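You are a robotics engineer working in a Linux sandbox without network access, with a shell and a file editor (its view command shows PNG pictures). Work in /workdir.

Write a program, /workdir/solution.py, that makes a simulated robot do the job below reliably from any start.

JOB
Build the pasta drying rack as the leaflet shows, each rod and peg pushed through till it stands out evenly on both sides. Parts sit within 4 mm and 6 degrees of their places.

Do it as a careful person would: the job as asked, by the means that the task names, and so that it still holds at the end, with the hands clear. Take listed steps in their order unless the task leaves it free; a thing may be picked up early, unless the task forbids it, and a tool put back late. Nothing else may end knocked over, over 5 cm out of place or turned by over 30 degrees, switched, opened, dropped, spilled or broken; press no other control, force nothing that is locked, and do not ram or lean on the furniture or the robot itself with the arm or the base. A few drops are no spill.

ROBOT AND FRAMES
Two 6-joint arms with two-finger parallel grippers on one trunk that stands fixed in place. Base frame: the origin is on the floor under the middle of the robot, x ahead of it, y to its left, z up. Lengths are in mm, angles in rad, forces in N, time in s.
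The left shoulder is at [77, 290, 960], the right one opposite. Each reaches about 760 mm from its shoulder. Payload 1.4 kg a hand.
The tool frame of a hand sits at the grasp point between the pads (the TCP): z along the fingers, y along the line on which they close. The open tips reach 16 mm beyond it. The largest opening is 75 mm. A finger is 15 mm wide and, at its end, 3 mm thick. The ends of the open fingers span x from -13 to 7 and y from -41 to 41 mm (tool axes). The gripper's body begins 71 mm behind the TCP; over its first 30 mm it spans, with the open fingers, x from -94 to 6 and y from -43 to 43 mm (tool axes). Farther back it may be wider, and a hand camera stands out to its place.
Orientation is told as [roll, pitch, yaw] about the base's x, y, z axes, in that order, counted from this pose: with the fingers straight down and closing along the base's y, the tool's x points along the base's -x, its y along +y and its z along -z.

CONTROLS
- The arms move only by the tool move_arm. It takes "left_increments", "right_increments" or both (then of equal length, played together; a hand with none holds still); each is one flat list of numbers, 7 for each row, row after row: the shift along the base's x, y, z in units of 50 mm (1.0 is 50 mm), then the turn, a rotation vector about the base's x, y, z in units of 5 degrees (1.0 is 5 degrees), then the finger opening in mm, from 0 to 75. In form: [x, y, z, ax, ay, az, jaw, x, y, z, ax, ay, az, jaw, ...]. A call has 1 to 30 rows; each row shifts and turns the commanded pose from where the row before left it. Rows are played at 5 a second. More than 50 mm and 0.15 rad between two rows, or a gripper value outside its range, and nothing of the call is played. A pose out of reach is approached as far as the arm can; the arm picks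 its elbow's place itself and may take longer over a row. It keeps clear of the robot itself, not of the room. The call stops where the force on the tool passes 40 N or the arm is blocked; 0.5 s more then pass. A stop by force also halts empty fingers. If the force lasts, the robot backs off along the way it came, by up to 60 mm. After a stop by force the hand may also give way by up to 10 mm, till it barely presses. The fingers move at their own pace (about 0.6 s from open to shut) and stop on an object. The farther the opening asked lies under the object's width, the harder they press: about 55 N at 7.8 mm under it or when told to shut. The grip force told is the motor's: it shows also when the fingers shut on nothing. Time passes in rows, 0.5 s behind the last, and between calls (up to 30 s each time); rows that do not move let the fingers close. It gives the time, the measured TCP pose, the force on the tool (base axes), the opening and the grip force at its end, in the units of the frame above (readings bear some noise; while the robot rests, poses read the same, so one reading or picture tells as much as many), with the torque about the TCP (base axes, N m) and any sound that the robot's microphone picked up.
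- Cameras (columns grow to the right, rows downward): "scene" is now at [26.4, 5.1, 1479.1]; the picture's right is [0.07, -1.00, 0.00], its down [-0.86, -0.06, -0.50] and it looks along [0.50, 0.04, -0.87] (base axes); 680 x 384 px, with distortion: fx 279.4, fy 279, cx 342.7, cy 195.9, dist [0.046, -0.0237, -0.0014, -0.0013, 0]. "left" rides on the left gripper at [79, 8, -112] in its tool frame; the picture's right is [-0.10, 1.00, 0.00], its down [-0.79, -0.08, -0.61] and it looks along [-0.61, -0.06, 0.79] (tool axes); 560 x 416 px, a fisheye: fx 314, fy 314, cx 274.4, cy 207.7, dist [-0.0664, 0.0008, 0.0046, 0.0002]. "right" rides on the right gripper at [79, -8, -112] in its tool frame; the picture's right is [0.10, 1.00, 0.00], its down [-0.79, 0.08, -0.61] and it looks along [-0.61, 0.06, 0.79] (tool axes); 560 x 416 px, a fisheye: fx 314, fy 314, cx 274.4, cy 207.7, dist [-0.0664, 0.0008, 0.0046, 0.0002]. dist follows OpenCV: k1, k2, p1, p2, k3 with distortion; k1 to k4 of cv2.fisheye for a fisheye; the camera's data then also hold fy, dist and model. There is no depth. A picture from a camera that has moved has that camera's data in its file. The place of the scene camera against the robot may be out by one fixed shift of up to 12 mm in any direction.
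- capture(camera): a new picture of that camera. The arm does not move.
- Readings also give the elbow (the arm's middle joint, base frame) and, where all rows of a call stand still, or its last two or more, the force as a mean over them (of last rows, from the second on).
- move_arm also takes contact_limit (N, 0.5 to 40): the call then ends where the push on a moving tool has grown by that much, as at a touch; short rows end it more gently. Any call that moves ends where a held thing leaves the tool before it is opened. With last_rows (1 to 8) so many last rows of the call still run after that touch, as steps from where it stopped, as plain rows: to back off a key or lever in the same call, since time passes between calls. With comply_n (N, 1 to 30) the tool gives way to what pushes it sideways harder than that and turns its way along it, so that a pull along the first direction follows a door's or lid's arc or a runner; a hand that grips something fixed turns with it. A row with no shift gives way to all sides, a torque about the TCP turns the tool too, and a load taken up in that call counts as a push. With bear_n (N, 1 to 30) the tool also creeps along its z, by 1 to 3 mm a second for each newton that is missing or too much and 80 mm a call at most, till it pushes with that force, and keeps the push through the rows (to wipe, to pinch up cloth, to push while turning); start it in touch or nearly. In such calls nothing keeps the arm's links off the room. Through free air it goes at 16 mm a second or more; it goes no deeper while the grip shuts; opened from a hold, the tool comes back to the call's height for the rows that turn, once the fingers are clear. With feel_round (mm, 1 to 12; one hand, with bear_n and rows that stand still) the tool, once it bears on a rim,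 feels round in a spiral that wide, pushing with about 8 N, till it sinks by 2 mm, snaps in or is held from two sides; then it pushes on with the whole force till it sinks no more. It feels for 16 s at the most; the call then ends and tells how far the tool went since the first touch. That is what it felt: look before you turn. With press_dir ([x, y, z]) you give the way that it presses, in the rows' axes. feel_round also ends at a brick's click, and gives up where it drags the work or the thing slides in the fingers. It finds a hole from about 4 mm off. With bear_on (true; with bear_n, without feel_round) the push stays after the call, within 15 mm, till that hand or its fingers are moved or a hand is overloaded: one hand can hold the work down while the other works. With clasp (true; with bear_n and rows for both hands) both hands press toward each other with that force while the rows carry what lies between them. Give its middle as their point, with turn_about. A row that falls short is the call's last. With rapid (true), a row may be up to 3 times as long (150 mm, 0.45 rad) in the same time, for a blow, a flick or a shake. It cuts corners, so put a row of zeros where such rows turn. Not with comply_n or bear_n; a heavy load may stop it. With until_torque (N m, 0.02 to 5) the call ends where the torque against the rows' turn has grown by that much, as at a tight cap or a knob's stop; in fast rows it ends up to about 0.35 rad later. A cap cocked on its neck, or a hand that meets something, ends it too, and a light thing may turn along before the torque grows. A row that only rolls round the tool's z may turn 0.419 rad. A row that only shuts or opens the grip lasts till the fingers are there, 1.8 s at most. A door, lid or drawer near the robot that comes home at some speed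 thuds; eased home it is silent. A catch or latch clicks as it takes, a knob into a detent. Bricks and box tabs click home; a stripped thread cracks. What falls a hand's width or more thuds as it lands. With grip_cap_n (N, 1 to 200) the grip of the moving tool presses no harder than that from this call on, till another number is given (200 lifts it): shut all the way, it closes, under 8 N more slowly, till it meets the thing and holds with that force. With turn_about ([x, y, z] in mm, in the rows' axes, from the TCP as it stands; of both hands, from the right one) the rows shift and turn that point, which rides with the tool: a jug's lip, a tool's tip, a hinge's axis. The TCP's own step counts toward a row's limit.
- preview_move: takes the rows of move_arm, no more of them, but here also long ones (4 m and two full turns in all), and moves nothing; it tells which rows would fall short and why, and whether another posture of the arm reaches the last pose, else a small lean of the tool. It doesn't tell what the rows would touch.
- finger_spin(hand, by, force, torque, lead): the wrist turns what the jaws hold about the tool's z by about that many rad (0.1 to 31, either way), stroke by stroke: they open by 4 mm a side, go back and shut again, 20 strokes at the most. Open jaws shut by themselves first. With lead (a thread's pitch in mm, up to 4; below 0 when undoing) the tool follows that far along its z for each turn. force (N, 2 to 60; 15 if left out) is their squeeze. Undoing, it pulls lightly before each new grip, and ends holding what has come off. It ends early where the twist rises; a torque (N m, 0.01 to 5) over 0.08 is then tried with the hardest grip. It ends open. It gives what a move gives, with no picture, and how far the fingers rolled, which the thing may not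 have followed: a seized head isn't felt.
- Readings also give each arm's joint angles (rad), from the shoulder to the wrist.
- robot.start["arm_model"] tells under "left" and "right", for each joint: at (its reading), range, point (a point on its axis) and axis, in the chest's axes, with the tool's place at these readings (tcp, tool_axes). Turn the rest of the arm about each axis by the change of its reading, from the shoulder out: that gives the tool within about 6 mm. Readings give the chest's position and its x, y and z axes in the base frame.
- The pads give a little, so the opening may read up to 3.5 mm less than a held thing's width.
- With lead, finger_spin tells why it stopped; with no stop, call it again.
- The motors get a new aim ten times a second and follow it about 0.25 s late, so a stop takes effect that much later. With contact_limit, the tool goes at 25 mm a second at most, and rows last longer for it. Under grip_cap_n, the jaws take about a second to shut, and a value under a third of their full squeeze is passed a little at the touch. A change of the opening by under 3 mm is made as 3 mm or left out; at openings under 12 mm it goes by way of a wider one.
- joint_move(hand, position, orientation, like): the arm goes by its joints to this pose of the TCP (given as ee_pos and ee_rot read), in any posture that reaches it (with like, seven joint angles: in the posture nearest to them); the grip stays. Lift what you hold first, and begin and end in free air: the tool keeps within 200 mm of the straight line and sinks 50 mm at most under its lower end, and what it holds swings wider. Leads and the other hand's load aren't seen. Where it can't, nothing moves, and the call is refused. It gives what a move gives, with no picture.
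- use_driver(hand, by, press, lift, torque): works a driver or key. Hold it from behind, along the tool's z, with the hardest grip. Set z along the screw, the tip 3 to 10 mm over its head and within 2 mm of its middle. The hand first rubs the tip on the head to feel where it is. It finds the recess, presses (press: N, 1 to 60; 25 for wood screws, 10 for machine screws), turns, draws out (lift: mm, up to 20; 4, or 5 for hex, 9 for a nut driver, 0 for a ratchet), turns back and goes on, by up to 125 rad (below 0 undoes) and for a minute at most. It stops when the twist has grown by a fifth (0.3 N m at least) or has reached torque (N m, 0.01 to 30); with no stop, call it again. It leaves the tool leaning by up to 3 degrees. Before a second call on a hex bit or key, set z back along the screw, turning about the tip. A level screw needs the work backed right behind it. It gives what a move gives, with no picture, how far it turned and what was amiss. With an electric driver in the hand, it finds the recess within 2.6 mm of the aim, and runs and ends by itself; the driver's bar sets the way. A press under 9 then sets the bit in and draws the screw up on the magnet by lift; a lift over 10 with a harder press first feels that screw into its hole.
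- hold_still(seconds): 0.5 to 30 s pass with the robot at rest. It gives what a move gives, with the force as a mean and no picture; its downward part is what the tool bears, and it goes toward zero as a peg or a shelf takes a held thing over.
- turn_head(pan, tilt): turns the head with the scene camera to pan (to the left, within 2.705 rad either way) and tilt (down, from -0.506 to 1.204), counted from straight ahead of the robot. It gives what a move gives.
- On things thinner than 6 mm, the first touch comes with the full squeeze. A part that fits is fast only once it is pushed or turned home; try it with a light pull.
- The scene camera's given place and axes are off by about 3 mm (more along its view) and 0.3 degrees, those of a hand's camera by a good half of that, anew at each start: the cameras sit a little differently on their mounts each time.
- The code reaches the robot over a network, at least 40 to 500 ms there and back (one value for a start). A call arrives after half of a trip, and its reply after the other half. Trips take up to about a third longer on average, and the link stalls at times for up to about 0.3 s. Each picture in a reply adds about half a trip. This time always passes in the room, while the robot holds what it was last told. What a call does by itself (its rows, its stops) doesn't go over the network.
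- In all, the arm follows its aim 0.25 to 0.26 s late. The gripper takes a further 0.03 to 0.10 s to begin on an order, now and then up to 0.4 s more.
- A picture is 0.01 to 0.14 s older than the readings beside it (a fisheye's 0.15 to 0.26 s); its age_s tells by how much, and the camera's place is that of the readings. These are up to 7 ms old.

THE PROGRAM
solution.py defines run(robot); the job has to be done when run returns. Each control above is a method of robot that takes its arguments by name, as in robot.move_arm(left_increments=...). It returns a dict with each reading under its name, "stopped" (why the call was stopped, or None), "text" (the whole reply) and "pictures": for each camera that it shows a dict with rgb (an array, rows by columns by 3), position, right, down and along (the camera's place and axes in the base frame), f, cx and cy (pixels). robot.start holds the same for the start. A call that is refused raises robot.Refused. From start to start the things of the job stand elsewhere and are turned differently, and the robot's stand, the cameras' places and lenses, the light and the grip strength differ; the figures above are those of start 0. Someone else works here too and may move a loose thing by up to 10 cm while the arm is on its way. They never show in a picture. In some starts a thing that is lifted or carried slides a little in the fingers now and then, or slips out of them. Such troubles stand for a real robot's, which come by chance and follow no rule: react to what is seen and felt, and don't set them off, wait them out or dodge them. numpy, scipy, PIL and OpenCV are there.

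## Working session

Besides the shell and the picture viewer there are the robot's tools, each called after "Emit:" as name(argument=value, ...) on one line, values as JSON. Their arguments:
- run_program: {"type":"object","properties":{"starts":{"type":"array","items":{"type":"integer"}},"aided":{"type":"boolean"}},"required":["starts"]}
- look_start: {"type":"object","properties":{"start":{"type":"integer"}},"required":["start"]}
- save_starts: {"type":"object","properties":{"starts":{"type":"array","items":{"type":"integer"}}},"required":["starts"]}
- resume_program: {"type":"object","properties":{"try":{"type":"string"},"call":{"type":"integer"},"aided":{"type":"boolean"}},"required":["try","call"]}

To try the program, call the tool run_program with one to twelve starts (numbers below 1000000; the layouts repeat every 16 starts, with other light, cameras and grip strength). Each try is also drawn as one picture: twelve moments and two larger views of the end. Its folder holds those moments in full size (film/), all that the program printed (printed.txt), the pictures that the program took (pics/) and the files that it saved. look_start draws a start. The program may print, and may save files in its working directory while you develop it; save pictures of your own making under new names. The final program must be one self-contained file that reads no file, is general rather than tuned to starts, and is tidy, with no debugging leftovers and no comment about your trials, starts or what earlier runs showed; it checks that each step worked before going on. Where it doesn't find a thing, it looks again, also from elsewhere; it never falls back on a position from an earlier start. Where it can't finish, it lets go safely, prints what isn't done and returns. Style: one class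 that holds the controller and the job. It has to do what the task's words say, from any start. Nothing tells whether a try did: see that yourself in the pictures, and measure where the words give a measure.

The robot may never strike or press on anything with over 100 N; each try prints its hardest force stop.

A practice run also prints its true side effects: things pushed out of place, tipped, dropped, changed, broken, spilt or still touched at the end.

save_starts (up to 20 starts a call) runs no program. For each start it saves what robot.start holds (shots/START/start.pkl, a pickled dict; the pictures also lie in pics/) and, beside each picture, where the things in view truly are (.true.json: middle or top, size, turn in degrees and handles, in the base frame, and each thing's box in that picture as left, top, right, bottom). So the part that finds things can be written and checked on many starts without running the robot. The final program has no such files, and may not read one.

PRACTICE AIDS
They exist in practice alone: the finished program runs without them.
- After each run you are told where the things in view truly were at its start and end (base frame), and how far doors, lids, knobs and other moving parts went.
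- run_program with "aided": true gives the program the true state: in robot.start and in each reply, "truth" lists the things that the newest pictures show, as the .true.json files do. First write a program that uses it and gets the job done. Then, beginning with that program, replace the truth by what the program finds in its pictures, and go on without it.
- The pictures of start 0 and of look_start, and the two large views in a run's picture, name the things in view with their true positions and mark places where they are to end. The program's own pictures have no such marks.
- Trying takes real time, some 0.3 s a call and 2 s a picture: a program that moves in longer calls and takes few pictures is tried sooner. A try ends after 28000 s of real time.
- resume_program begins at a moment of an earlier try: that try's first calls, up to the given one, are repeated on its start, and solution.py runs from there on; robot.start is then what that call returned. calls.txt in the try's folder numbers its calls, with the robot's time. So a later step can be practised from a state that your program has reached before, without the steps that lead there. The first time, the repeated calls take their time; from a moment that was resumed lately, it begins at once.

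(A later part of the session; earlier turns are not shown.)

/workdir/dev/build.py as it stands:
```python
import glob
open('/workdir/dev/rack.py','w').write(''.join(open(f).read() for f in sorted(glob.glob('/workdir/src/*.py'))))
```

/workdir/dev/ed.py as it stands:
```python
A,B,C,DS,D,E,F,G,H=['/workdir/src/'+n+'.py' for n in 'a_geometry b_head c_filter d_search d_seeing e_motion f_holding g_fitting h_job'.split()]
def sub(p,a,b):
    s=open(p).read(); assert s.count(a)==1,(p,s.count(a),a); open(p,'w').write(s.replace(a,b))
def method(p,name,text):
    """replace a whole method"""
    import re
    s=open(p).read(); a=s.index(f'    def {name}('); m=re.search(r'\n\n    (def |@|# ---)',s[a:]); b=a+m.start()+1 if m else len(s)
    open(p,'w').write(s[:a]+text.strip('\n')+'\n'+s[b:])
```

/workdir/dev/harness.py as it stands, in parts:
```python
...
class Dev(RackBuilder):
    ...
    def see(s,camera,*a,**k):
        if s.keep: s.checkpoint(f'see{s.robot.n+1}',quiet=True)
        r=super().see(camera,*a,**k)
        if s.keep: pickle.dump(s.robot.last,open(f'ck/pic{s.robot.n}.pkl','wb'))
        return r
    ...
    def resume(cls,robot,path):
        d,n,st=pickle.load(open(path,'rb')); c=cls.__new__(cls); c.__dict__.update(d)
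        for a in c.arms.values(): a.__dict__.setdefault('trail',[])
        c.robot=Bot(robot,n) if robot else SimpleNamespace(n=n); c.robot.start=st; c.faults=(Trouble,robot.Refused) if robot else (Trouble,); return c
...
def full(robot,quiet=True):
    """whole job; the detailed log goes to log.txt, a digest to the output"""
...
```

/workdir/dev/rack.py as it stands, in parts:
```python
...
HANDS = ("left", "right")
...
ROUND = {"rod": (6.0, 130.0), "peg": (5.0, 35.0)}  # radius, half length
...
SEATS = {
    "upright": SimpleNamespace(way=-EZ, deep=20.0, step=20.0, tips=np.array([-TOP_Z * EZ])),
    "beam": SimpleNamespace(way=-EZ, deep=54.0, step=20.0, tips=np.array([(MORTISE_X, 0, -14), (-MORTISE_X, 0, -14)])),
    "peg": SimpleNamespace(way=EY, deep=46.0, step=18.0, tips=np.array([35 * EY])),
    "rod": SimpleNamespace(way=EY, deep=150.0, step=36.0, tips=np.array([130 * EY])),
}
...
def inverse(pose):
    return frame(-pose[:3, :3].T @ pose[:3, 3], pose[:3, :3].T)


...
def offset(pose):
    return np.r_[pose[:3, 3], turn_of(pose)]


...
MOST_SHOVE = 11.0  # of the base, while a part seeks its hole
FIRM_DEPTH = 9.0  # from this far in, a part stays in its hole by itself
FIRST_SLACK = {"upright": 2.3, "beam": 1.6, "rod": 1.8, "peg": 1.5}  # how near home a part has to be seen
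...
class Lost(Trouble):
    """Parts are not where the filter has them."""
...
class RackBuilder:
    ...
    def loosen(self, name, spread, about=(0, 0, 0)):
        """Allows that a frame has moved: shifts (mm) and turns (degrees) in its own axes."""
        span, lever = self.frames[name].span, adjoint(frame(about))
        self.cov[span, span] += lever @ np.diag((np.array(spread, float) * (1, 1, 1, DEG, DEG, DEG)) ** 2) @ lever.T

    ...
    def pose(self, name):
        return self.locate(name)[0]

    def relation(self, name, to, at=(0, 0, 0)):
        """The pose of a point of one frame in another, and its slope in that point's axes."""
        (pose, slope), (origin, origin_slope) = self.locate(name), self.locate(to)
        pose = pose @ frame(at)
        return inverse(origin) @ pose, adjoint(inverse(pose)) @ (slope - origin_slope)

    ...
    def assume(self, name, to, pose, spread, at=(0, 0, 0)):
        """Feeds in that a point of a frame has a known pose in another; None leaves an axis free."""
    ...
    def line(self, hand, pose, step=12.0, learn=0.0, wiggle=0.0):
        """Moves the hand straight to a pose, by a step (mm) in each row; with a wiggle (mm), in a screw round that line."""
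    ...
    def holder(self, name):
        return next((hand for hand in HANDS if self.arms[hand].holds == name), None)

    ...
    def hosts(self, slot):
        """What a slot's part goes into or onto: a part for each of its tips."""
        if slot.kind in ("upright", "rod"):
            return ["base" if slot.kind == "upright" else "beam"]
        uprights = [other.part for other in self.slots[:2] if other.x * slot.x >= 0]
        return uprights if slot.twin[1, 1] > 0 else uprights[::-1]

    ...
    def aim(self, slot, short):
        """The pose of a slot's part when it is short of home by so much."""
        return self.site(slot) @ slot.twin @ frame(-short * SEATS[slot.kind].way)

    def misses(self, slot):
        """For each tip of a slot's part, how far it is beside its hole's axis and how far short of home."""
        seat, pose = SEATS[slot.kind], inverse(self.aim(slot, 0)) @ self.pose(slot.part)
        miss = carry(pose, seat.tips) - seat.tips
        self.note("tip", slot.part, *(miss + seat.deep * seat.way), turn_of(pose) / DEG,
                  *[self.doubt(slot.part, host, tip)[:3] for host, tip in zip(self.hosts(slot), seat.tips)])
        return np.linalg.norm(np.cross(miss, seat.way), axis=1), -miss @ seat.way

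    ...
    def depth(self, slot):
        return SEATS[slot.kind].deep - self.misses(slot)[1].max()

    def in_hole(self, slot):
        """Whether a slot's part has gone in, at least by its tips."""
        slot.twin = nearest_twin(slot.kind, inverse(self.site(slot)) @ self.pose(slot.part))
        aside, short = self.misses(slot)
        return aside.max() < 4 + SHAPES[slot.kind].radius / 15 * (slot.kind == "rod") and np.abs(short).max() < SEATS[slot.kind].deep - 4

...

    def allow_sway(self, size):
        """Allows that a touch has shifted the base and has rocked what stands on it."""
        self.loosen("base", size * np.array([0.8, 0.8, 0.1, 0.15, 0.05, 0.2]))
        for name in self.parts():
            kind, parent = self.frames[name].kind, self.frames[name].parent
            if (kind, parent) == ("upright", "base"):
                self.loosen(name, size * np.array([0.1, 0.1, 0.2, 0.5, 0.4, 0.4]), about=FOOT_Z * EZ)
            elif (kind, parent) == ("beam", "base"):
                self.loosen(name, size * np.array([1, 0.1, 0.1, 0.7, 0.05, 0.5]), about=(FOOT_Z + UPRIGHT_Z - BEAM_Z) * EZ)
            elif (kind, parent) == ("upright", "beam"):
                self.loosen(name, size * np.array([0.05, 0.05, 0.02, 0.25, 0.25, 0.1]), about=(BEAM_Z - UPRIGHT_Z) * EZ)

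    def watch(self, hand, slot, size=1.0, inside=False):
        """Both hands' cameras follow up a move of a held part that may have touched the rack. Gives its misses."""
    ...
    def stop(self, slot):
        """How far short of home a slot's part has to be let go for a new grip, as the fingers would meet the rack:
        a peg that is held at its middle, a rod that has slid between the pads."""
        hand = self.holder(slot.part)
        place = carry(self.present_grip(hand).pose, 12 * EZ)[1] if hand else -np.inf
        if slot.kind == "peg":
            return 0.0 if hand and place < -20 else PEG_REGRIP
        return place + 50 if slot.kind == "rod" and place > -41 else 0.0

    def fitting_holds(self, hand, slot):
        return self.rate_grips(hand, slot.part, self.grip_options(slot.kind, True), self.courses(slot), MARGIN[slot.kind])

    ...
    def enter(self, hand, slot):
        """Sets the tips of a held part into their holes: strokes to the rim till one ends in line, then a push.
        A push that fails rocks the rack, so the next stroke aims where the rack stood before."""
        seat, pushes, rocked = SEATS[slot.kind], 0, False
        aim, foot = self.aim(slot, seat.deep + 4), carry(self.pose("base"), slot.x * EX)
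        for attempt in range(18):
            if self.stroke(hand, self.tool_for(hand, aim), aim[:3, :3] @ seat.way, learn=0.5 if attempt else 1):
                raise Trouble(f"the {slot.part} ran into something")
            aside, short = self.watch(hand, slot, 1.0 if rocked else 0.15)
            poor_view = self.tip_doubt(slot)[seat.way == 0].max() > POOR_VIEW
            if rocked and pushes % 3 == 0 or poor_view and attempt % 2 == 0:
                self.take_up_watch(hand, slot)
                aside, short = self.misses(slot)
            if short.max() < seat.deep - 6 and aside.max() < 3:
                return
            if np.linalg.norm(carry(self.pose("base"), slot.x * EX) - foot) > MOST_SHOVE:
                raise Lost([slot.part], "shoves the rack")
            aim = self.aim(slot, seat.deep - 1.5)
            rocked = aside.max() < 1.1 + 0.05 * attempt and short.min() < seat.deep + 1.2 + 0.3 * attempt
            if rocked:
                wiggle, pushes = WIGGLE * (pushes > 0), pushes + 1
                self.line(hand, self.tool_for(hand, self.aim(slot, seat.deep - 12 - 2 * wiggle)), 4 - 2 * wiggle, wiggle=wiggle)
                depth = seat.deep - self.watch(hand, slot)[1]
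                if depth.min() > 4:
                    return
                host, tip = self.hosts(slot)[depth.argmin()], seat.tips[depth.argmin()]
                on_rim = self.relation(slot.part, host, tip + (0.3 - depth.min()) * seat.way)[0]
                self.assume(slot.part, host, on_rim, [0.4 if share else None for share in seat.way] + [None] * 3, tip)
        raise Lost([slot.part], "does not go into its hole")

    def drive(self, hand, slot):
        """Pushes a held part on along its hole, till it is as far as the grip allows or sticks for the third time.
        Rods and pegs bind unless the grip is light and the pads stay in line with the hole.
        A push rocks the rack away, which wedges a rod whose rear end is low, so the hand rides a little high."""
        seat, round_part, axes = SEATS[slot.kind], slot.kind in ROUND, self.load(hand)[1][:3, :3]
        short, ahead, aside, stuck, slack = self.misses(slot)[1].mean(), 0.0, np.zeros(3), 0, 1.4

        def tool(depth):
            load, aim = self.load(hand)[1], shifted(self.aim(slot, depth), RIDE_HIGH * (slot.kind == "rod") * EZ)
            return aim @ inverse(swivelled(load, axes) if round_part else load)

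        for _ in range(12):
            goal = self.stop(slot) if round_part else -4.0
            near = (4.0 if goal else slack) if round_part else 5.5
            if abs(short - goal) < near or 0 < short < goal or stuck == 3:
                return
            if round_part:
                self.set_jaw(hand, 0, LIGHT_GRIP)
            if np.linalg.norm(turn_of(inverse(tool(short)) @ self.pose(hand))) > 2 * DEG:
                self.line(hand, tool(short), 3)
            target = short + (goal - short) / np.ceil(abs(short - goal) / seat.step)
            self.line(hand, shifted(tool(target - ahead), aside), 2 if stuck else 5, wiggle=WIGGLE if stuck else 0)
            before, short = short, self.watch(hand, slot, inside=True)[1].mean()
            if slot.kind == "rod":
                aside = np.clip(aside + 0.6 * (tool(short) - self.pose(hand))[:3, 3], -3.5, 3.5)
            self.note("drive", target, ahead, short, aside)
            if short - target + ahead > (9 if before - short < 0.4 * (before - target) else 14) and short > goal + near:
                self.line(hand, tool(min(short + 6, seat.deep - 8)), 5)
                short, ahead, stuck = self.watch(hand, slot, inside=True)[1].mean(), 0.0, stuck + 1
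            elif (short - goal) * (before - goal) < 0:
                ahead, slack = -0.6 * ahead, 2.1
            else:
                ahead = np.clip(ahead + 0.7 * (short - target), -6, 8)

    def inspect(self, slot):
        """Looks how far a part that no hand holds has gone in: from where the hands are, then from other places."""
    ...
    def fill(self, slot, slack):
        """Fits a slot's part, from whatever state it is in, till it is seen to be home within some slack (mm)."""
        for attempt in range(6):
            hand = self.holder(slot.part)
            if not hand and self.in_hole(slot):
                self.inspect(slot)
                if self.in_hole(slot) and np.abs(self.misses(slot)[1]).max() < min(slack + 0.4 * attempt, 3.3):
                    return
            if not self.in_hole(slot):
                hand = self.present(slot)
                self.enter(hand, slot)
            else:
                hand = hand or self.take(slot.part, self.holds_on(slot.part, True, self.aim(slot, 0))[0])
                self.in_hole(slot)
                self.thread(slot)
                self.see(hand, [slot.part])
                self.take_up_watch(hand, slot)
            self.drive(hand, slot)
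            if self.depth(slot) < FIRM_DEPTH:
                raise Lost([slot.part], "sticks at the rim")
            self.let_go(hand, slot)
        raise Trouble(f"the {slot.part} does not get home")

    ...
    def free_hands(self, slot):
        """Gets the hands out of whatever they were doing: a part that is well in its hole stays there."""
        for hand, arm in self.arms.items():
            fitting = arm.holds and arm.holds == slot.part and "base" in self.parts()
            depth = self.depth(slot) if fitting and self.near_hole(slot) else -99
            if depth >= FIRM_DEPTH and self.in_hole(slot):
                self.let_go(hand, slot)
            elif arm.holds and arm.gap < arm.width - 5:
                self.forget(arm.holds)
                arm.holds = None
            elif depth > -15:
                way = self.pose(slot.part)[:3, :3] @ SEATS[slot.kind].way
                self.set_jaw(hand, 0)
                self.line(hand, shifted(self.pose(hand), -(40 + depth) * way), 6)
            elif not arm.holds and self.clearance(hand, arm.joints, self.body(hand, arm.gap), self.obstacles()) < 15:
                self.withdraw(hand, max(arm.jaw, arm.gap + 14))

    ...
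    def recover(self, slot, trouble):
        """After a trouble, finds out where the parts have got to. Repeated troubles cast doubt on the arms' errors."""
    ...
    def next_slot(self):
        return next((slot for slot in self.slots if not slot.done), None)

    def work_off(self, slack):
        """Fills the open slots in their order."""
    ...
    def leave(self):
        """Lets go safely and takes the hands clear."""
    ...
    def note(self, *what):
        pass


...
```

View /workdir/pics/m1.png

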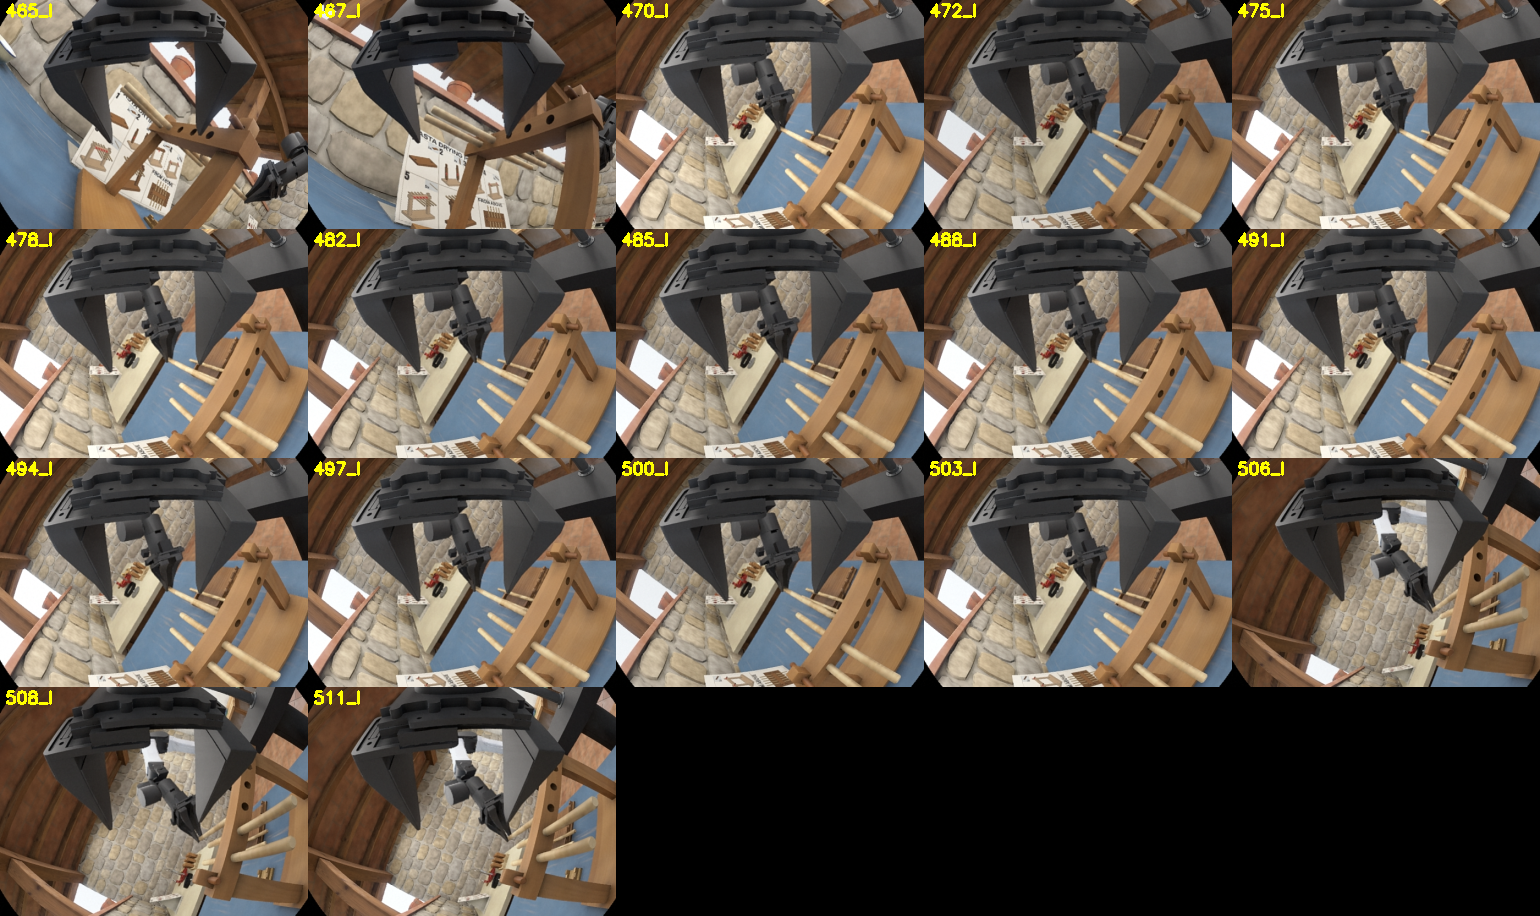

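View /workdir/pics/m.png

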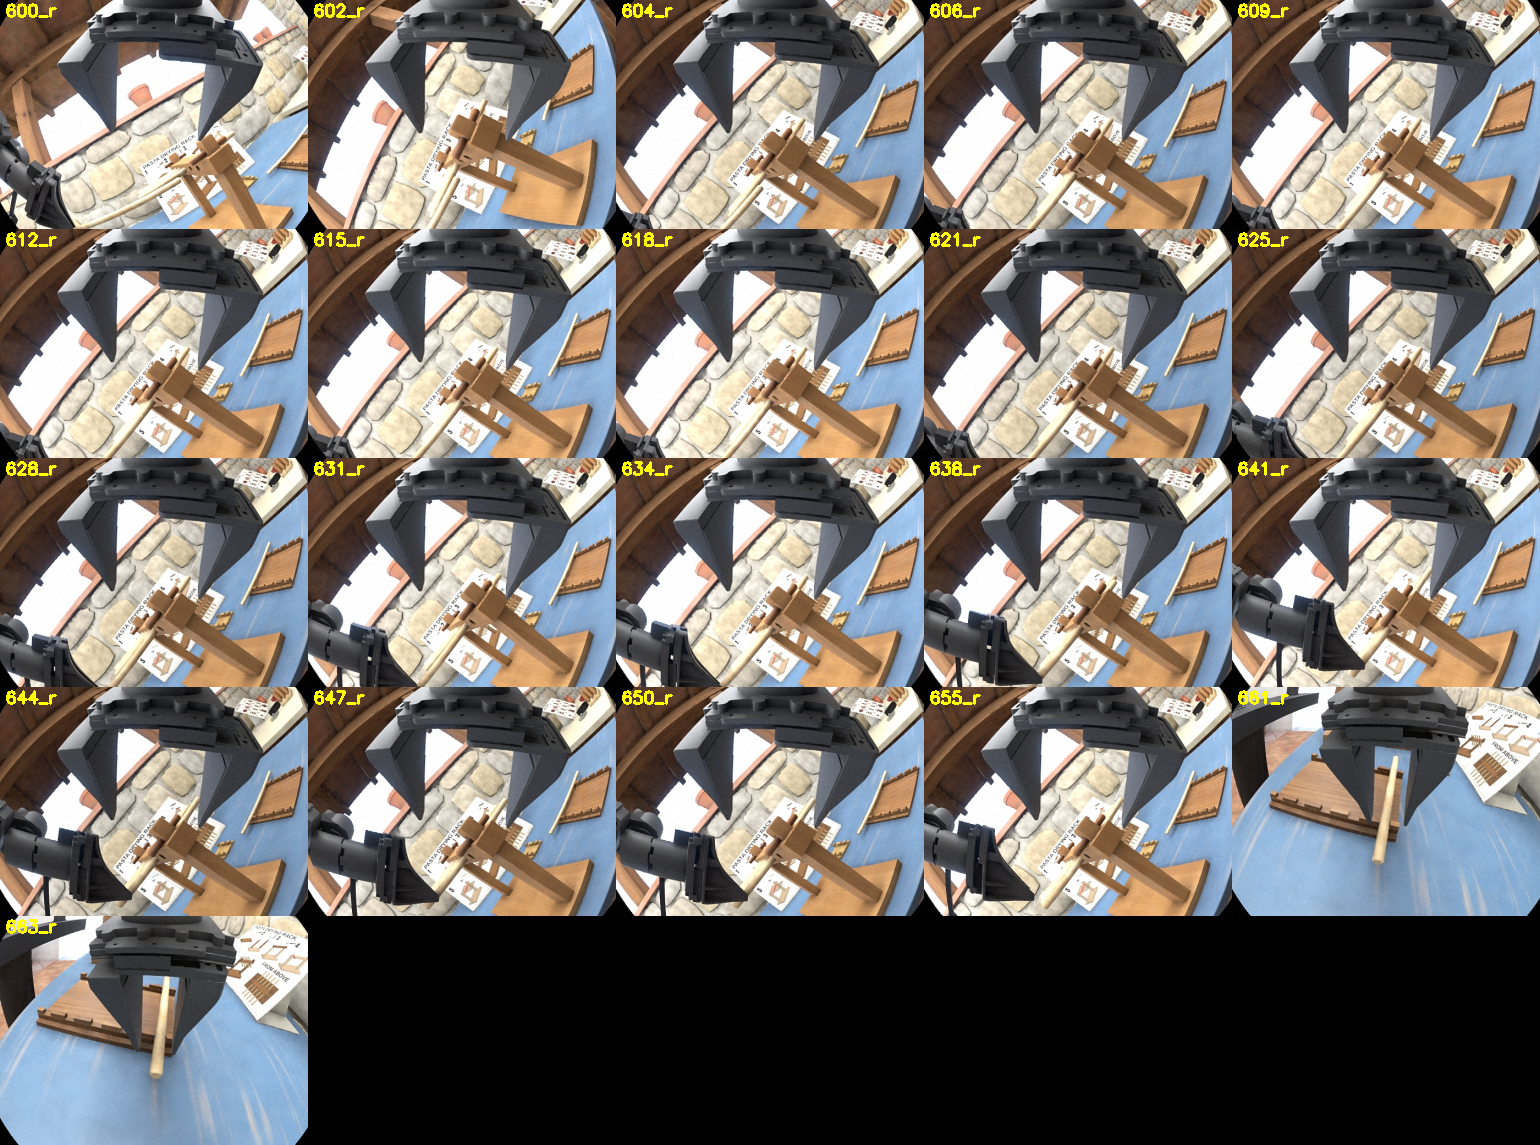

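```bash
cd /workdir/dev; cat > t76.py <<'EOF'
"""first drive steps of rods"""
import glob,re,numpy as np
n=0; first=[]; bad=[]
for f in sorted(glob.glob('/workdir/runs/05[0-9]_*/log.txt')+glob.glob('/workdir/runs/06*/log.txt')):
    if '/056' in f or '/057' in f: continue
    L=open(f).read().split('\n'); seq=None; last=None; seqs=[]
    for l in L:
        m=re.match(r'\[(\d+)\] tip (rod \d) \[([^\]]*)\] \[([^\]]*)\] \[([^\]]*)\]',l)
        if m:
            v=np.array(m[3].split(),float); d=np.array(m[5].split(),float)
            if last is None or last[0]!=int(m[1]): prev=last
            last=(int(m[1]),v[1],d[1])
        m=re.match(r'\[(\d+)\] drive (\S+) (\S+) (\S+)',l)
        if m and last and last[0]==int(m[1]):
            if seq is None: seq=[(prev or last)]; seqs.append(seq)
            seq.append((int(m[1]),150-float(m[2]),150-float(m[4])))
        if 'DONE' in l or 'Trouble' in l or 'inspect' in l:
            if seq is not None and 'Trouble' in l: seq.append(l)
            seq=None
    for s in seqs:
        if s[0][1]<25:
            first.append((s[0][1],s[0][2],s[1][2]))
            if s[1][2]<18: bad.append((f.split('/')[3],s))
first=np.array(first); print(len(first),'entry depth pct',np.percentile(first[:,0],[2,10,25,50,90]).round(1),'doubt',np.percentile(first[:,1],[50,90,98]).round(1),'after first',np.percentile(first[:,2],[2,5,10,50]).round(1))
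for r,s in bad: print(r,s[0][0],'in %.1f±%.1f'%s[0][1:],' '.join('%.0f>%.0f'%x[1:] if not isinstance(x,str) else x for x in s[1:]))
EOF
python t76.py
```

```text
240 entry depth pct [ 9.1 10.8 11.5 12.2 14.7] doubt [0.9 1.3 1.4] after first [40.9 43.4 44.  46.5]
050_start201 508 in 12.4±1.2 47>-4 43>42 69>70 97>94 122>123 150>151
052_start217 668 in 9.9±1.1 45>12 35>10 35>10 Trouble: the rod 2 sticks at the rim.
052_start217 728 in 7.4±1.1 43>12 35>11 33>12 Trouble: the rod 2 sticks at the rim.
052_start217 799 in 5.8±1.4 35>8 33>8 34>8 Trouble: the rod 2 sticks at the rim.
```

```bash
cd /workdir; cp -r src src_060; cd dev; export OMP_NUM_THREADS=1 OPENBLAS_NUM_THREADS=1
python - <<'EOF'
from ed import *
sub(B,'FIRM_DEPTH = 9.0  # from this far in, a part stays in its hole by itself','FIRM_DEPTH = {"upright": 9, "beam": 9, "rod": 25, "peg": 9}  # from this far in, a part stays in its hole by itself')
sub(G,'''        """Pushes a held part on along its hole, till it is as far as the grip allows or sticks for the third time.
''','''        """Pushes a held part on along its hole, till it is as far as the grip allows or sticks for the third time.
        A rod that sticks at the rim gets no second push, as it may stand beside the hole and shove the rack.
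''')
sub(G,'''            if abs(short - goal) < near or 0 < short < goal or stuck == 3:
''','''            at_rim = slot.kind == "rod" and seat.deep - short < FIRM_DEPTH["rod"]
            if abs(short - goal) < near or 0 < short < goal or stuck >= (1 if at_rim else 3):
''')
sub(G,'if self.depth(slot) < FIRM_DEPTH:','if self.depth(slot) < FIRM_DEPTH[slot.kind]:')
sub(H,'if depth >= FIRM_DEPTH and','if depth >= FIRM_DEPTH[slot.kind] and')
sub(G,'''    def allow_sway(self, size):
''','''    def keep_threaded(self, slot):
        """A rod or peg that hangs on the rack can only be in its hole, so it is set in line if the filter has it askew."""
        entry, most = self.frames[slot.part], SEATS[slot.kind].deep - FIRM_DEPTH[slot.kind]
        if slot.kind in ROUND and entry.parent not in ("table", *HANDS) and not self.in_hole(slot):
            entry.pose = inverse(self.pose(entry.parent)) @ self.aim(slot, np.clip(self.misses(slot)[1].max(), -most, most))
            self.note("rethreaded", slot.part)

    def allow_sway(self, size):
''')
sub(G,'''            hand = self.holder(slot.part)
            if not hand and self.in_hole(slot):
                self.inspect(slot)
                if self.in_hole(slot) and np.abs(self.misses(slot)[1]).max() < min(slack + 0.4 * attempt, 3.3):
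                    return
''','''            hand = self.holder(slot.part)
            self.keep_threaded(slot)
            if not hand and self.in_hole(slot):
                self.inspect(slot)
                if self.in_hole(slot) and np.abs(self.misses(slot)[1]).max() < min(slack + 0.4 * attempt, 3.3):
                    return
                self.keep_threaded(slot)
''')
EOF
python build.py; grep -n "FIRM_DEPTH" rack.py | cut -c1-150; grep -n "^\[6[5-8]" ../runs/052_start217/log.txt | cut -c1-150 | head -24; ls ../runs/052_start217/ck | grep "see66"; ls ../runs/059_start306/ck | grep "see\(19\|20\)"
cat > /workdir/solution.py <<'EOF'
import sys; sys.path.insert(0,'/workdir/dev')
from harness import *
def run(robot):
    def go():
        c=Dev.resume(robot,'/workdir/runs/059_start306/ck/see200.pkl'); c.quiet=True
        c.slots=c.slots[:5]
        c.work_off(FIRST_SLACK); c.leave(); c.robot.capture(camera='scene')
    full(go)
EOF
```

```text
510:FIRM_DEPTH = {"upright": 9, "beam": 9, "rod": 25, "peg": 9}  # from this far in, a part stays in its hole by itself
1667:        entry, most = self.frames[slot.part], SEATS[slot.kind].deep - FIRM_DEPTH[slot.kind]
1819:            at_rim = slot.kind == "rod" and seat.deep - short < FIRM_DEPTH["rod"]
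1879:            if self.depth(slot) < FIRM_DEPTH[slot.kind]:
1925:            if depth >= FIRM_DEPTH[slot.kind] and self.in_hole(slot):
22:[65] tip upright 1 [ -0.11   0.03 -19.55] [-0.04  0.24 -0.26] [0.23 0.36 0.41]
23:[65] drive -4.0 0.0 0.45310943105197055 [0. 0. 0.]
24:[65] tip upright 1 [ -0.11   0.03 -19.55] [-0.04  0.24 -0.26] [0.23 0.36 0.41]
25:[68] tip upright 1 [ -0.11   0.03 -19.55] [-0.04  0.24 -0.26] [0.23 0.36 0.41]
425:[650] sight ['rod 2', 'beam'] [] [1.61 0.64 1.24]
426:[653] see right ro1:0.06/455 ro3:1.00/480
427:[653] tip rod 2 [-3.8  -3.67 -0.57] [0.19 0.51 0.07] [2.02 2.01 3.28]
428:[655] sight ['rod 2', 'beam'] [] [1.65 1.84 0.98]
429:[657] sight ['rod 2', 'beam'] [] [1.61 1.45 0.71]
430:[659] see left bem:0.85/511 up0:0.85/749 up1:0.91/428 ro2:0.84/432 pe1:0.47/94
431:[659] sight ['rod 2', 'beam'] [] [1.37 1.34 0.67]
432:[659] tip rod 2 [-3.23  2.05 -7.78] [-1.31  1.11  0.33] [1.37 1.34 0.67]
433:[661] see left bem:0.88/498 up0:0.80/749 up1:0.90/414 ro2:0.85/431 pe1:0.40/94
434:[662] see right ro1:0.12/470 ro3:0.98/487
435:[662] tip rod 2 [-0.32  1.32  1.17] [ 0.43  0.07 -0.19] [1.25 1.18 0.68]
436:[664] see left bem:0.90/496 up0:0.76/749 up1:0.91/419 ro2:0.82/430 pe1:0.46/94
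437:[665] see right ro1:0.07/466 ro3:0.98/487
438:[665] tip rod 2 [ 0.11  1.58 -0.28] [ 0.32 -0.01  0.13] [1.2  1.04 0.68]
439:[667] see left bem:0.89/498 up0:0.85/749 up1:0.92/419 ro2:0.84/424 pe1:0.54/94
440:[668] see right ro1:0.07/461 ro3:0.98/477
441:[668] tip rod 2 [ 1.15  9.94 -1.42] [-0.39 -0.25 -0.4 ] [1.17 1.06 0.7 ]
442:[672] see right ro1:0.07/446 ro3:0.95/460
443:[672] tip rod 2 [-0.29 11.91 -0.32] [ 1.97 -0.84 -2.41] [0.36 1.25 0.27]
444:[672] drive 105.04244932200717 0.0 138.08739925019228 [1.47 0.02 3.5 ]
see661.pkl
see662.pkl
see664.pkl
see665.pkl
see667.pkl
see668.pkl
see190.pkl
see191.pkl
see193.pkl
see194.pkl
see20.pkl
see200.pkl
see207.pkl
```

Emit:
resume_program(try="059_start306", call=199)

```text
start 306: the program ran to its end; ended at 593 s after 71 calls; force stops 0; side effects: none; picture: runs/062_start306/film.png
truly, at the start (base frame, mm): rack base middle [409.0, -81.0, 751.0], turned 94.0 degrees; top beam middle [435.0, 73.0, 754.0], turned -93.0 degrees; upright middle [387.0, 165.0, 751.0], turned 6.0 degrees; locking peg middle [527.0, -302.0, 761.0], turned -86.0 degrees; upright middle [376.0, 271.0, 751.0], turned 8.0 degrees; locking peg middle [567.0, -300.0, 761.0], turned -86.0 degrees; drying rod middle [282.0, -412.0, 762.0], turned -89.0 degrees; drying rod middle [320.0, -411.0, 762.0], turned -89.0 degrees; drying rod middle [358.0, -411.0, 762.0], turned -89.0 degrees; drying rod middle [396.0, -410.0, 762.0], turned -89.0 degrees; drying rod middle [434.0, -409.0, 762.0], turned -89.0 degrees; rod rest middle [358.0, -411.0, 751.0], turned -89.0 degrees; peg rest middle [547.0, -301.0, 750.0], turned -86.0 degrees
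truly, at the end (base frame, mm): rack base middle [409.0, -81.0, 751.0], turned 94.0 degrees; top beam middle [409.0, -81.0, 946.0], turned -86.0 degrees; upright middle [297.0, -89.0, 864.0], turned -85.0 degrees; locking peg middle [521.0, -72.0, 966.0], turned -87.0 degrees; upright middle [521.0, -73.0, 864.0], turned -86.0 degrees; locking peg middle [298.0, -88.0, 966.0], turned -85.0 degrees; drying rod middle [282.0, -412.0, 762.0], turned -89.0 degrees; drying rod middle [320.0, -411.0, 762.0], turned -89.0 degrees; drying rod middle [358.0, -411.0, 762.0], turned -89.0 degrees; drying rod middle [396.0, -410.0, 762.0], turned -89.0 degrees; drying rod middle [434.0, -409.0, 762.0], turned -89.0 degrees; rod rest middle [358.0, -411.0, 751.0], turned -89.0 degrees; peg rest middle [545.0, -302.0, 750.0], turned -89.0 degrees
real 89 s
```

```bash
cd /workdir; grep -n "rethreaded\|DONE\|inspect peg 0" runs/062_start306/log.txt | cut -c1-120; cat > /workdir/solution.py <<'EOF'
import sys; sys.path.insert(0,'/workdir/dev')
from harness import *
def run(robot):
    def go():
        c=Dev.resume(robot,'/workdir/runs/052_start217/ck/see668.pkl'); c.quiet=True
        slot=c.next_slot(); hand=c.holder(slot.part); slot.troubles=0
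        c.see(hand,[slot.part,'beam']); b=c.pose('base')
        print('before',slot.part,c.depth(slot)); c.drive(hand,slot); print('after',c.depth(slot),offset(inverse(b)@c.pose('base'))*(1,1,1,57,57,57))
        if c.depth(slot)<FIRM_DEPTH['rod']: slot.troubles+=1; c.recover(slot,Lost([slot.part],'sticks'))
        c.work_off(FIRST_SLACK); c.leave(); c.robot.capture(camera='scene')
    full(go)
EOF
```

```text
2:[199] rethreaded peg 0
4:[200] inspect peg 0 [] [  0.99 136.02  17.89]
6:[201] inspect peg 0 [] [  0.45 102.99  -0.8 ]
8:[201] DONE peg 0 t=438 real=158
45:[265] DONE peg 1 t=577 real=238
```

Emit:
resume_program(try="052_start217", call=667)

```text
start 217: the program ran to its end; ended at 2328 s after 284 calls; force stops 0; side effects: none; picture: runs/063_start217/film.png
truly, at the start (base frame, mm): rack base middle [560.0, -60.0, 751.0], turned 85.0 degrees; top beam middle [577.0, 130.0, 754.0], turned -97.0 degrees; upright middle [558.0, 218.0, 751.0], turned 1.0 degrees; locking peg middle [702.0, -270.0, 761.0], turned -88.0 degrees; upright middle [536.0, 325.0, 751.0], turned 15.0 degrees; locking peg middle [742.0, -268.0, 761.0], turned -88.0 degrees; drying rod middle [436.0, -357.0, 762.0], turned -90.0 degrees; drying rod middle [474.0, -357.0, 762.0], turned -90.0 degrees; drying rod middle [512.0, -357.0, 762.0], turned -90.0 degrees; drying rod middle [550.0, -357.0, 762.0], turned -90.0 degrees; drying rod middle [588.0, -358.0, 762.0], turned -90.0 degrees; rod rest middle [512.0, -357.0, 751.0], turned -90.0 degrees
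truly, at the end (base frame, mm): rack base middle [568.0, -49.0, 751.0], turned 90.0 degrees; top beam middle [568.0, -48.0, 946.0], turned -90.0 degrees; upright middle [456.0, -49.0, 864.0], turned -90.0 degrees; locking peg middle [679.0, -49.0, 966.0], turned -90.0 degrees; upright middle [680.0, -48.0, 864.0], turned -90.0 degrees; locking peg middle [456.0, -48.0, 966.0], turned -90.0 degrees; drying rod middle [644.0, -49.0, 945.0], turned -90.0 degrees; drying rod middle [607.0, -48.0, 945.0], turned -90.0 degrees; drying rod middle [569.0, -46.0, 945.0], turned 90.0 degrees; drying rod middle [530.0, -48.0, 945.0], turned -90.0 degrees; drying rod middle [492.0, -49.0, 945.0], turned -90.0 degrees; rod rest middle [519.0, -354.0, 751.0], turned -95.0 degrees
before rod 2 9.899216030516612
after 5.5634932195549425 [ 0.36  0.82 -0.02  0.05  0.    0.12]
Trouble: the rod 2 sticks at the rim.
Trouble: the rod 2 sticks at the rim.
Trouble: the rod 1 cannot be seen in the expected place.
real 590 s
```

```bash
cd /workdir; cp dev/final_060.py solution.py; sed -n 1,75p runs/063_start217/log.txt | cut -c1-140 | grep -v "see left\|see right"
```

```text
[668] tip rod 2 [ 1.16  9.9  -1.43] [-0.39 -0.26 -0.4 ] [1.17 1.06 0.7 ]
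before rod 2 9.899216030516612
[672] tip rod 2 [-0.35 11.64 -0.31] [ 2.22 -0.72 -2.48] [0.36 1.2  0.27]
[672] drive 105.07558797711255 0.0 138.35542502129758 [1.24 0.03 3.5 ]
[675] tip rod 2 [-0.68  5.56 -0.54] [-0.61 -0.18  0.87] [0.35 0.99 0.3 ]
after 5.5634932195549425 [ 0.36  0.82 -0.02  0.05  0.    0.12]
[675] tip rod 2 [-0.68  5.56 -0.54] [-0.61  0.    0.87] [0.35 0.99 0.3 ]
[683] tip rod 2 [  8.53 -41.17  -1.49] [-3.1  -0.04  0.07] [4.39 4.73 2.16]
[688] sight ['rod 2', 'beam'] [] [1.05 1.44 0.39]
[690] sight ['rod 2', 'beam'] [] [1.44 0.99 0.27]
[693] sight ['rod 2', 'beam'] ['rod 2'] [1.29 0.97 0.46]
[697] tip rod 2 [-2.12 -4.39  4.39] [0.98 0.22 0.25] [3.99 3.57 0.75]
[700] sight ['rod 2', 'beam'] [] [0.59 0.99 0.46]
[703] swivel rod 2 -4 [  0.58 443.83] [  0.49 479.09]
[703] slide rod 2 -62.833333333333336 [-300.81 -247.64] [-5.66 -2.43] False
[703] sight ['rod 2', 'beam'] [] [0.54 0.98 0.25]
[705] slide rod 2 4.333333333333332 [197.45 212.68] [-2.64 -0.07] False
[705] sight ['rod 2', 'beam'] [] [0.43 0.91 0.24]
[705] tip rod 2 [10.99 -0.61  6.37] [ 0.49  0.44 -2.72] [0.43 0.91 0.24]
[708] tip rod 2 [-1.4   0.48 -1.62] [-0.27 -0.1   0.16] [0.76 1.   0.64]
[711] slide rod 2 15.166666666666671 [284.67 307.28] [-1.81 -0.36] False
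[711] tip rod 2 [-0.11  2.11 -0.61] [-0.1  -0.2   0.21] [0.81 1.04 0.69]
[714] slide rod 2 -2.166666666666666 [266.23 280.27] [-1.72  2.97] False
[714] tip rod 2 [-0.41 10.64 -0.6 ] [ 0.16 -0.19  0.14] [1.02 1.25 0.91]
[718] tip rod 2 [-0.33 12.02  0.1 ] [ 2.94 -0.45 -0.69] [0.34 1.45 0.32]
[718] drive 104.51912533030796 0.0 137.98331095442146 [-0.68  0.05  3.5 ]
[721] tip rod 2 [-0.67  7.32 -0.44] [-1.41 -0.44  0.85] [0.34 1.53 0.3 ]
Trouble: the rod 2 sticks at the rim.
[721] tip rod 2 [-0.67  7.32 -0.43] [-1.4   0.    0.85] [0.34 1.53 0.3 ]
[727] tip rod 2 [ -1.18 -41.77  -5.58] [-3.87 -0.    1.45] [4.82 1.6  1.88]
[732] slide rod 2 39.00000000000001 [137.3  172.54] [-8.36  0.  ] False
[732] sight ['rod 2', 'beam'] [] [1.33 1.31 0.65]
[734] sight ['rod 2', 'beam'] [] [0.82 1.04 0.18]
[736] sight ['rod 2', 'beam'] [] [0.87 0.87 0.16]
[738] slide rod 2 2.166666666666659 [-2.9  32.12] [-2.82  0.02] False
[739] tip rod 2 [-1.58 -4.04 -3.14] [-0.12  0.4  -0.08] [0.9  0.95 0.15]
[742] tip rod 2 [ 0.68  1.02 -1.21] [ 0.24  0.39 -0.18] [0.92 0.99 0.14]
[745] tip rod 2 [-0.06  2.06 -0.9 ] [-0.02 -0.01 -0.06] [1.15 1.09 0.16]
[748] tip rod 2 [ 1.21  5.22 -1.06] [ 1.44 -0.12 -0.83] [1.41 1.26 0.16]
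[752] tip rod 2 [ 0.02  7.84 -0.6 ] [ 1.33  0.17 -0.39] [0.4  1.41 0.15]
[752] drive 115.82492211856061 0.0 142.15625492576368 [-0.35  0.03  3.5 ]
[755] tip rod 2 [-0.08  3.79 -0.78] [-1.37 -0.31  0.37] [0.39 1.49 0.16]
Trouble: the rod 2 sticks at the rim.
[755] tip rod 2 [-0.08  3.79 -0.77] [-1.37 -0.    0.38] [0.39 1.49 0.16]
[771] spots rod 0 [np.float64(0.7)]
[773] hints []
[774] tip rod 2 [-166.98  279.09 -178.67] [ 4.26 -2.13 70.07] [0.95 7.75 9.13]
[779] grasp rod 2 25 [-1.08 -0.04 -0.34]
[780] grasp rod 2 0 [0.06 0.45 0.09]
[781] closed rod 2 10.5
[788] slide rod 2 56.333333333333336 [113.55 163.88] [-7.92  0.64] False
[788] sight ['rod 2', 'beam'] [] [3.33 2.02 0.9 ]
[791] sight ['rod 2', 'beam'] [] [0.38 3.26 3.18]
```

```bash
cd /workdir/dev; export OMP_NUM_THREADS=1 OPENBLAS_NUM_THREADS=1
python - <<'EOF'
from ed import *
sub(G,'''            at_rim = slot.kind == "rod" and seat.deep - short < FIRM_DEPTH["rod"]
            if abs(short - goal) < near or 0 < short < goal or stuck >= (1 if at_rim else 3):
''','''            if abs(short - goal) < near or 0 < short < goal or stuck == 3:
''')
sub(G,'''        A rod that sticks at the rim gets no second push, as it may stand beside the hole and shove the rack.
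''','''        A rod that sticks at the first push has most likely not gone in at all, and gets no second one.
''')
sub(G,'''                self.line(hand, tool(min(short + 6, seat.deep - 8)), 5)
''','''                if slot.kind == "rod" and seat.deep - short < FIRM_DEPTH["rod"]:
                    self.loosen(slot.part, np.r_[8 * seat.way, 0, 0, 0])
                    return self.rest_on_rim(slot)
                self.line(hand, tool(min(short + 6, seat.deep - 8)), 5)
''')
sub(G,'''                depth = seat.deep - self.watch(hand, slot)[1]
                if depth.min() > 4:
                    return
                host, tip = self.hosts(slot)[depth.argmin()], seat.tips[depth.argmin()]
                on_rim = self.relation(slot.part, host, tip + (0.3 - depth.min()) * seat.way)[0]
                self.assume(slot.part, host, on_rim, [0.4 if share else None for share in seat.way] + [None] * 3, tip)
''','''                if self.watch(hand, slot)[1].max() < seat.deep - 4:
                    return
                self.rest_on_rim(slot)
''')
sub(G,'''    def keep_threaded(self, slot):
''','''    def rest_on_rim(self, slot):
        """Tells the filter that a part's hindmost tip stands on the rim of its hole."""
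        seat = SEATS[slot.kind]
        depth = seat.deep - self.misses(slot)[1]
        host, tip = self.hosts(slot)[depth.argmin()], seat.tips[depth.argmin()]
        on_rim = self.relation(slot.part, host, tip + (0.3 - depth.min()) * seat.way)[0]
        self.assume(slot.part, host, on_rim, [0.4 if share else None for share in seat.way] + [None] * 3, tip)

    def keep_threaded(self, slot):
''')
EOF
python build.py; cat > /workdir/solution.py <<'EOF'
import sys; sys.path.insert(0,'/workdir/dev')
from harness import *
def run(robot):
    def go():
        c=Dev.resume(robot,'/workdir/runs/052_start217/ck/see668.pkl'); c.quiet=True
        slot=c.next_slot(); hand=c.holder(slot.part); slot.troubles=0
        c.see(hand,[slot.part,'beam']); b=c.pose('base')
        print('before',slot.part,c.depth(slot)); c.drive(hand,slot); print('after',c.depth(slot),offset(inverse(b)@c.pose('base'))*(1,1,1,57,57,57))
        if c.depth(slot)<FIRM_DEPTH['rod']: slot.troubles+=1; c.recover(slot,Lost([slot.part],'sticks'))
        c.slots=c.slots[:c.slots.index(slot)+1]
        c.work_off(FIRST_SLACK); c.leave(); c.robot.capture(camera='scene')
    full(go)
EOF
```

```text
(no output)
```

Emit:
resume_program(try="052_start217", call=667)

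```text
start 217: the program ran to its end; ended at 2511 s after 303 calls; force stops 0; side effects: stendi rod is still touched; picture: runs/064_start217/film.png
truly, at the start (base frame, mm): rack base middle [560.0, -60.0, 751.0], turned 85.0 degrees; top beam middle [577.0, 130.0, 754.0], turned -97.0 degrees; upright middle [558.0, 218.0, 751.0], turned 1.0 degrees; locking peg middle [702.0, -270.0, 761.0], turned -88.0 degrees; upright middle [536.0, 325.0, 751.0], turned 15.0 degrees; locking peg middle [742.0, -268.0, 761.0], turned -88.0 degrees; drying rod middle [436.0, -357.0, 762.0], turned -90.0 degrees; drying rod middle [474.0, -357.0, 762.0], turned -90.0 degrees; drying rod middle [512.0, -357.0, 762.0], turned -90.0 degrees; drying rod middle [550.0, -357.0, 762.0], turned -90.0 degrees; drying rod middle [588.0, -358.0, 762.0], turned -90.0 degrees; rod rest middle [512.0, -357.0, 751.0], turned -90.0 degrees
truly, at the end (base frame, mm): rack base middle [568.0, -49.0, 752.0], turned 90.0 degrees; top beam middle [568.0, -37.0, 947.0], turned -90.0 degrees; upright middle [456.0, -43.0, 865.0], turned -90.0 degrees; locking peg middle [679.0, -38.0, 967.0], turned -90.0 degrees; upright middle [680.0, -41.0, 865.0], turned -90.0 degrees; locking peg middle [456.0, -38.0, 967.0], turned -90.0 degrees; drying rod middle [644.0, -38.0, 946.0], turned -89.0 degrees; drying rod middle [606.0, -38.0, 946.0], turned -88.0 degrees; drying rod middle [581.0, -187.0, 947.0], turned -94.0 degrees; drying rod middle [558.0, -358.0, 762.0], turned -95.0 degrees; drying rod middle [720.0, -656.0, 746.0], turned 162.0 degrees; rod rest middle [520.0, -354.0, 751.0], turned -94.0 degrees; peg rest middle [720.0, -269.0, 750.0], turned -87.0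 degrees; leaflet middle [871.0, 52.0, 873.0], turned -97.0 degrees
before rod 2 9.925597502270307
after 0.34591602138189614 [ 0.57  1.32  0.14 -0.04 -0.    0.12]
Trouble: the rod 2 cannot be seen in the expected place.
Trouble: the rod 2 sticks at the rim.
Trouble: there is no room to lay the rod 2 down.
Trouble: the rod 2 cannot be seen in the expected place.
Trouble: the rod 2 cannot be seen in the expected place.
Trouble: there is no room to lay the rod 2 down.
Trouble: the rod 2 cannot be seen in the expected place.
Trouble: the rod 2 sticks at the rim.
Traceback (most recent call last):
  File "/workdir/dev/harness.py", line 81, in full
    try: robot()
         ~~~~~^^
  File "solution.py", line 11, in go
    c.work_off(FIRST_SLACK); c.leave(); c.robot.capture(camera='scene')
    ~~~~~~~~~~^^^^^^^^^^^^^
  File "/workdir/dev/rack.py", line 1994, in work_off
    self.fill(slot, slack[slot.kind])
    ~~~~~~~~~^^^^^^^^^^^^^^^^^^^^^^^^
  File "/workdir/dev/rack.py", line 1887, in fill
    raise Lost([slot.part], "sticks at the rim")
rack.Lost: the rod 2 sticks at the rim

real 840 s
```

```bash
cd /workdir; cp dev/final_060.py solution.py; cat runs/064_start217/log.txt | cut -c1-120 | grep -v "see left\|see right" | head -60
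```

```text
[668] tip rod 2 [ 1.19  9.93 -1.44] [-0.39 -0.26 -0.4 ] [1.17 1.07 0.7 ]
before rod 2 9.925597502270307
[672] tip rod 2 [-0.33 11.7  -0.22] [ 2.23 -0.88 -2.35] [0.36 1.25 0.27]
[672] drive 105.05580187329727 0.0 138.30181905882853 [0.99 0.01 3.5 ]
[672] tip rod 2 [-0.33 11.7  -0.22] [ 2.23 -0.88 -2.35] [0.36 8.1  0.27]
[672] tip rod 2 [-0.81  0.35 -0.66] [ 2.23 -0.88 -2.35] [0.36 0.4  0.28]
after 0.34591602138189614 [ 0.57  1.32  0.14 -0.04 -0.    0.12]
[672] tip rod 2 [-0.82  0.35 -0.64] [ 2.21  0.01 -2.37] [0.36 0.4  0.28]
[676] slide rod 2 32.5 [285.23 278.33] [-8.14  2.53] False
[679] tip rod 2 [  0.39 -41.32  -4.47] [ 1.45  0.04 -3.23] [1.55 1.19 0.69]
[681] slide rod 2 0.0 [269.8 269.8] [9.12 9.12] False
[684] sight ['rod 2', 'beam'] [] [1.13 0.79 1.11]
[687] sight ['rod 2', 'beam'] [] [ 2.42  6.51 18.8 ]
[690] swivel rod 2 11 [  0.51 146.03] [ 1.   74.51]
[690] sight ['rod 2', 'beam'] ['rod 2'] [ 2.42  6.51 18.79]
[692] swivel rod 2 -6 [ 0.51 83.74] [  0.58 144.8 ]
[696] swivel rod 2 10 [  0.5  179.73] [ 0.58 75.79]
[696] sight ['rod 2', 'beam'] ['rod 2'] [4.12 6.63 8.07]
[698] swivel rod 2 4 [  0.45 145.04] [ 0.62 92.97]
[698] slide rod 2 -15.166666666666671 [-38.95 -11.14] [-10.53   4.08] False
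[698] sight ['rod 2', 'beam'] ['rod 2'] [4.12 6.63 8.07]
[700] swivel rod 2 18 [  0.55 198.05] [  0.58 101.85]
[700] sight ['rod 2', 'beam'] ['rod 2'] [4.12 6.63 8.06]
Trouble: the rod 2 cannot be seen in the expected place.
[700] tip rod 2 [ -3.8   -3.6  -27.26] [-6.74 -0.19  0.17] [4.12 6.63 8.06]
[703] swivel rod 2 20 [  0.38 393.9 ] [  0.96 391.79]
[705] tip rod 2 [-2.87 -6.7  49.23] [ 9.84 -0.42  0.35] [5.44 2.83 2.99]
[710] sight ['rod 2', 'beam'] [] [1.58 0.9  0.26]
[712] sight ['rod 2', 'beam'] [] [1.32 0.62 0.18]
[715] swivel rod 2 -5 [ 0.41 84.75] [ 0.61 89.09]
[715] sight ['rod 2', 'beam'] ['rod 2'] [1.32 0.62 0.18]
[718] tip rod 2 [-2.17 -3.72 -3.96] [-0.7   0.38  0.4 ] [1.13 0.9  0.29]
[721] tip rod 2 [ 0.83  1.75 -0.87] [ 0.16  0.05 -0.11] [1.1  0.94 0.31]
[724] tip rod 2 [-2.69  2.26  0.35] [ 0.03 -0.17  0.26] [1.07 0.97 0.32]
[727] tip rod 2 [ 0.32  1.88 -0.39] [-0.13  0.07 -0.06] [1.05 1.01 0.33]
[730] tip rod 2 [ 0.49  5.72 -1.38] [ 0.94 -0.07 -0.51] [1.07 1.12 0.36]
[734] tip rod 2 [-0.04  8.43 -0.36] [ 0.73  0.07 -0.67] [0.4  1.46 0.32]
[734] drive 115.42211884420153 0.0 141.574459776701 [ 0.91 -0.07  3.2 ]
[734] tip rod 2 [-0.04  8.43 -0.36] [ 0.73  0.07 -0.67] [0.4  8.13 0.32]
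[734] tip rod 2 [-0.14  0.32 -0.46] [ 0.75  0.07 -0.68] [0.39 0.4  0.32]
Trouble: the rod 2 sticks at the rim.
[734] tip rod 2 [-0.14  0.32 -0.46] [ 0.75  0.   -0.68] [0.39 0.4  0.32]
Trouble: there is no room to lay the rod 2 down.
[743] tip rod 2 [  27.6  -418.26  503.35] [65.82 63.14 70.13] [5.09 4.09 5.12]
[743] tip rod 2 [  27.6  -418.26  503.35] [65.82 63.14 70.13] [6.42 4.83 5.82]
[749] sight ['rod 2', 'beam'] [] [1.31 1.61 0.65]
[751] sight ['rod 2', 'beam'] [] [3.01 2.84 1.04]
[753] slide rod 2 8.666666666666664 [ 0.73 27.83] [-10.71   3.97] True
[753] sight ['rod 2', 'beam'] [] [2.96 1.67 0.94]
[756] tip rod 2 [-0.27 -4.88  0.01] [-0.22  0.31 -0.07] [1.6  1.19 0.55]
[759] swivel rod 2 4 [  0.6  276.98] [  0.73 288.76]
[759] slide rod 2 2.166666666666659 [129.75 144.28] [-4.45  2.73] False
[759] sight ['rod 2', 'beam'] [] [0.8  1.08 0.65]
[761] slide rod 2 -12.999999999999996 [295.91 300.32] [-8.12 -1.89] False
[761] sight ['rod 2', 'beam'] [] [1.52 2.21 1.07]
[764] swivel rod 2 25 [  0.25 192.13] [ 0.63 34.17]
[764] sight ['rod 2', 'beam'] ['rod 2'] [2.01 2.99 8.82]
[764] tip rod 2 [ 3.23 -4.65  7.65] [ 1.1   0.71 -0.3 ] [2.01 2.99 8.82]
[766] swivel rod 2 25 [  0.1  195.47] [ 0.18 49.11]
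[768] tip rod 2 [ 11.16  -1.24 -42.18] [-7.65 -0.73 -1.13] [ 3.27  6.81 10.4 ]
```

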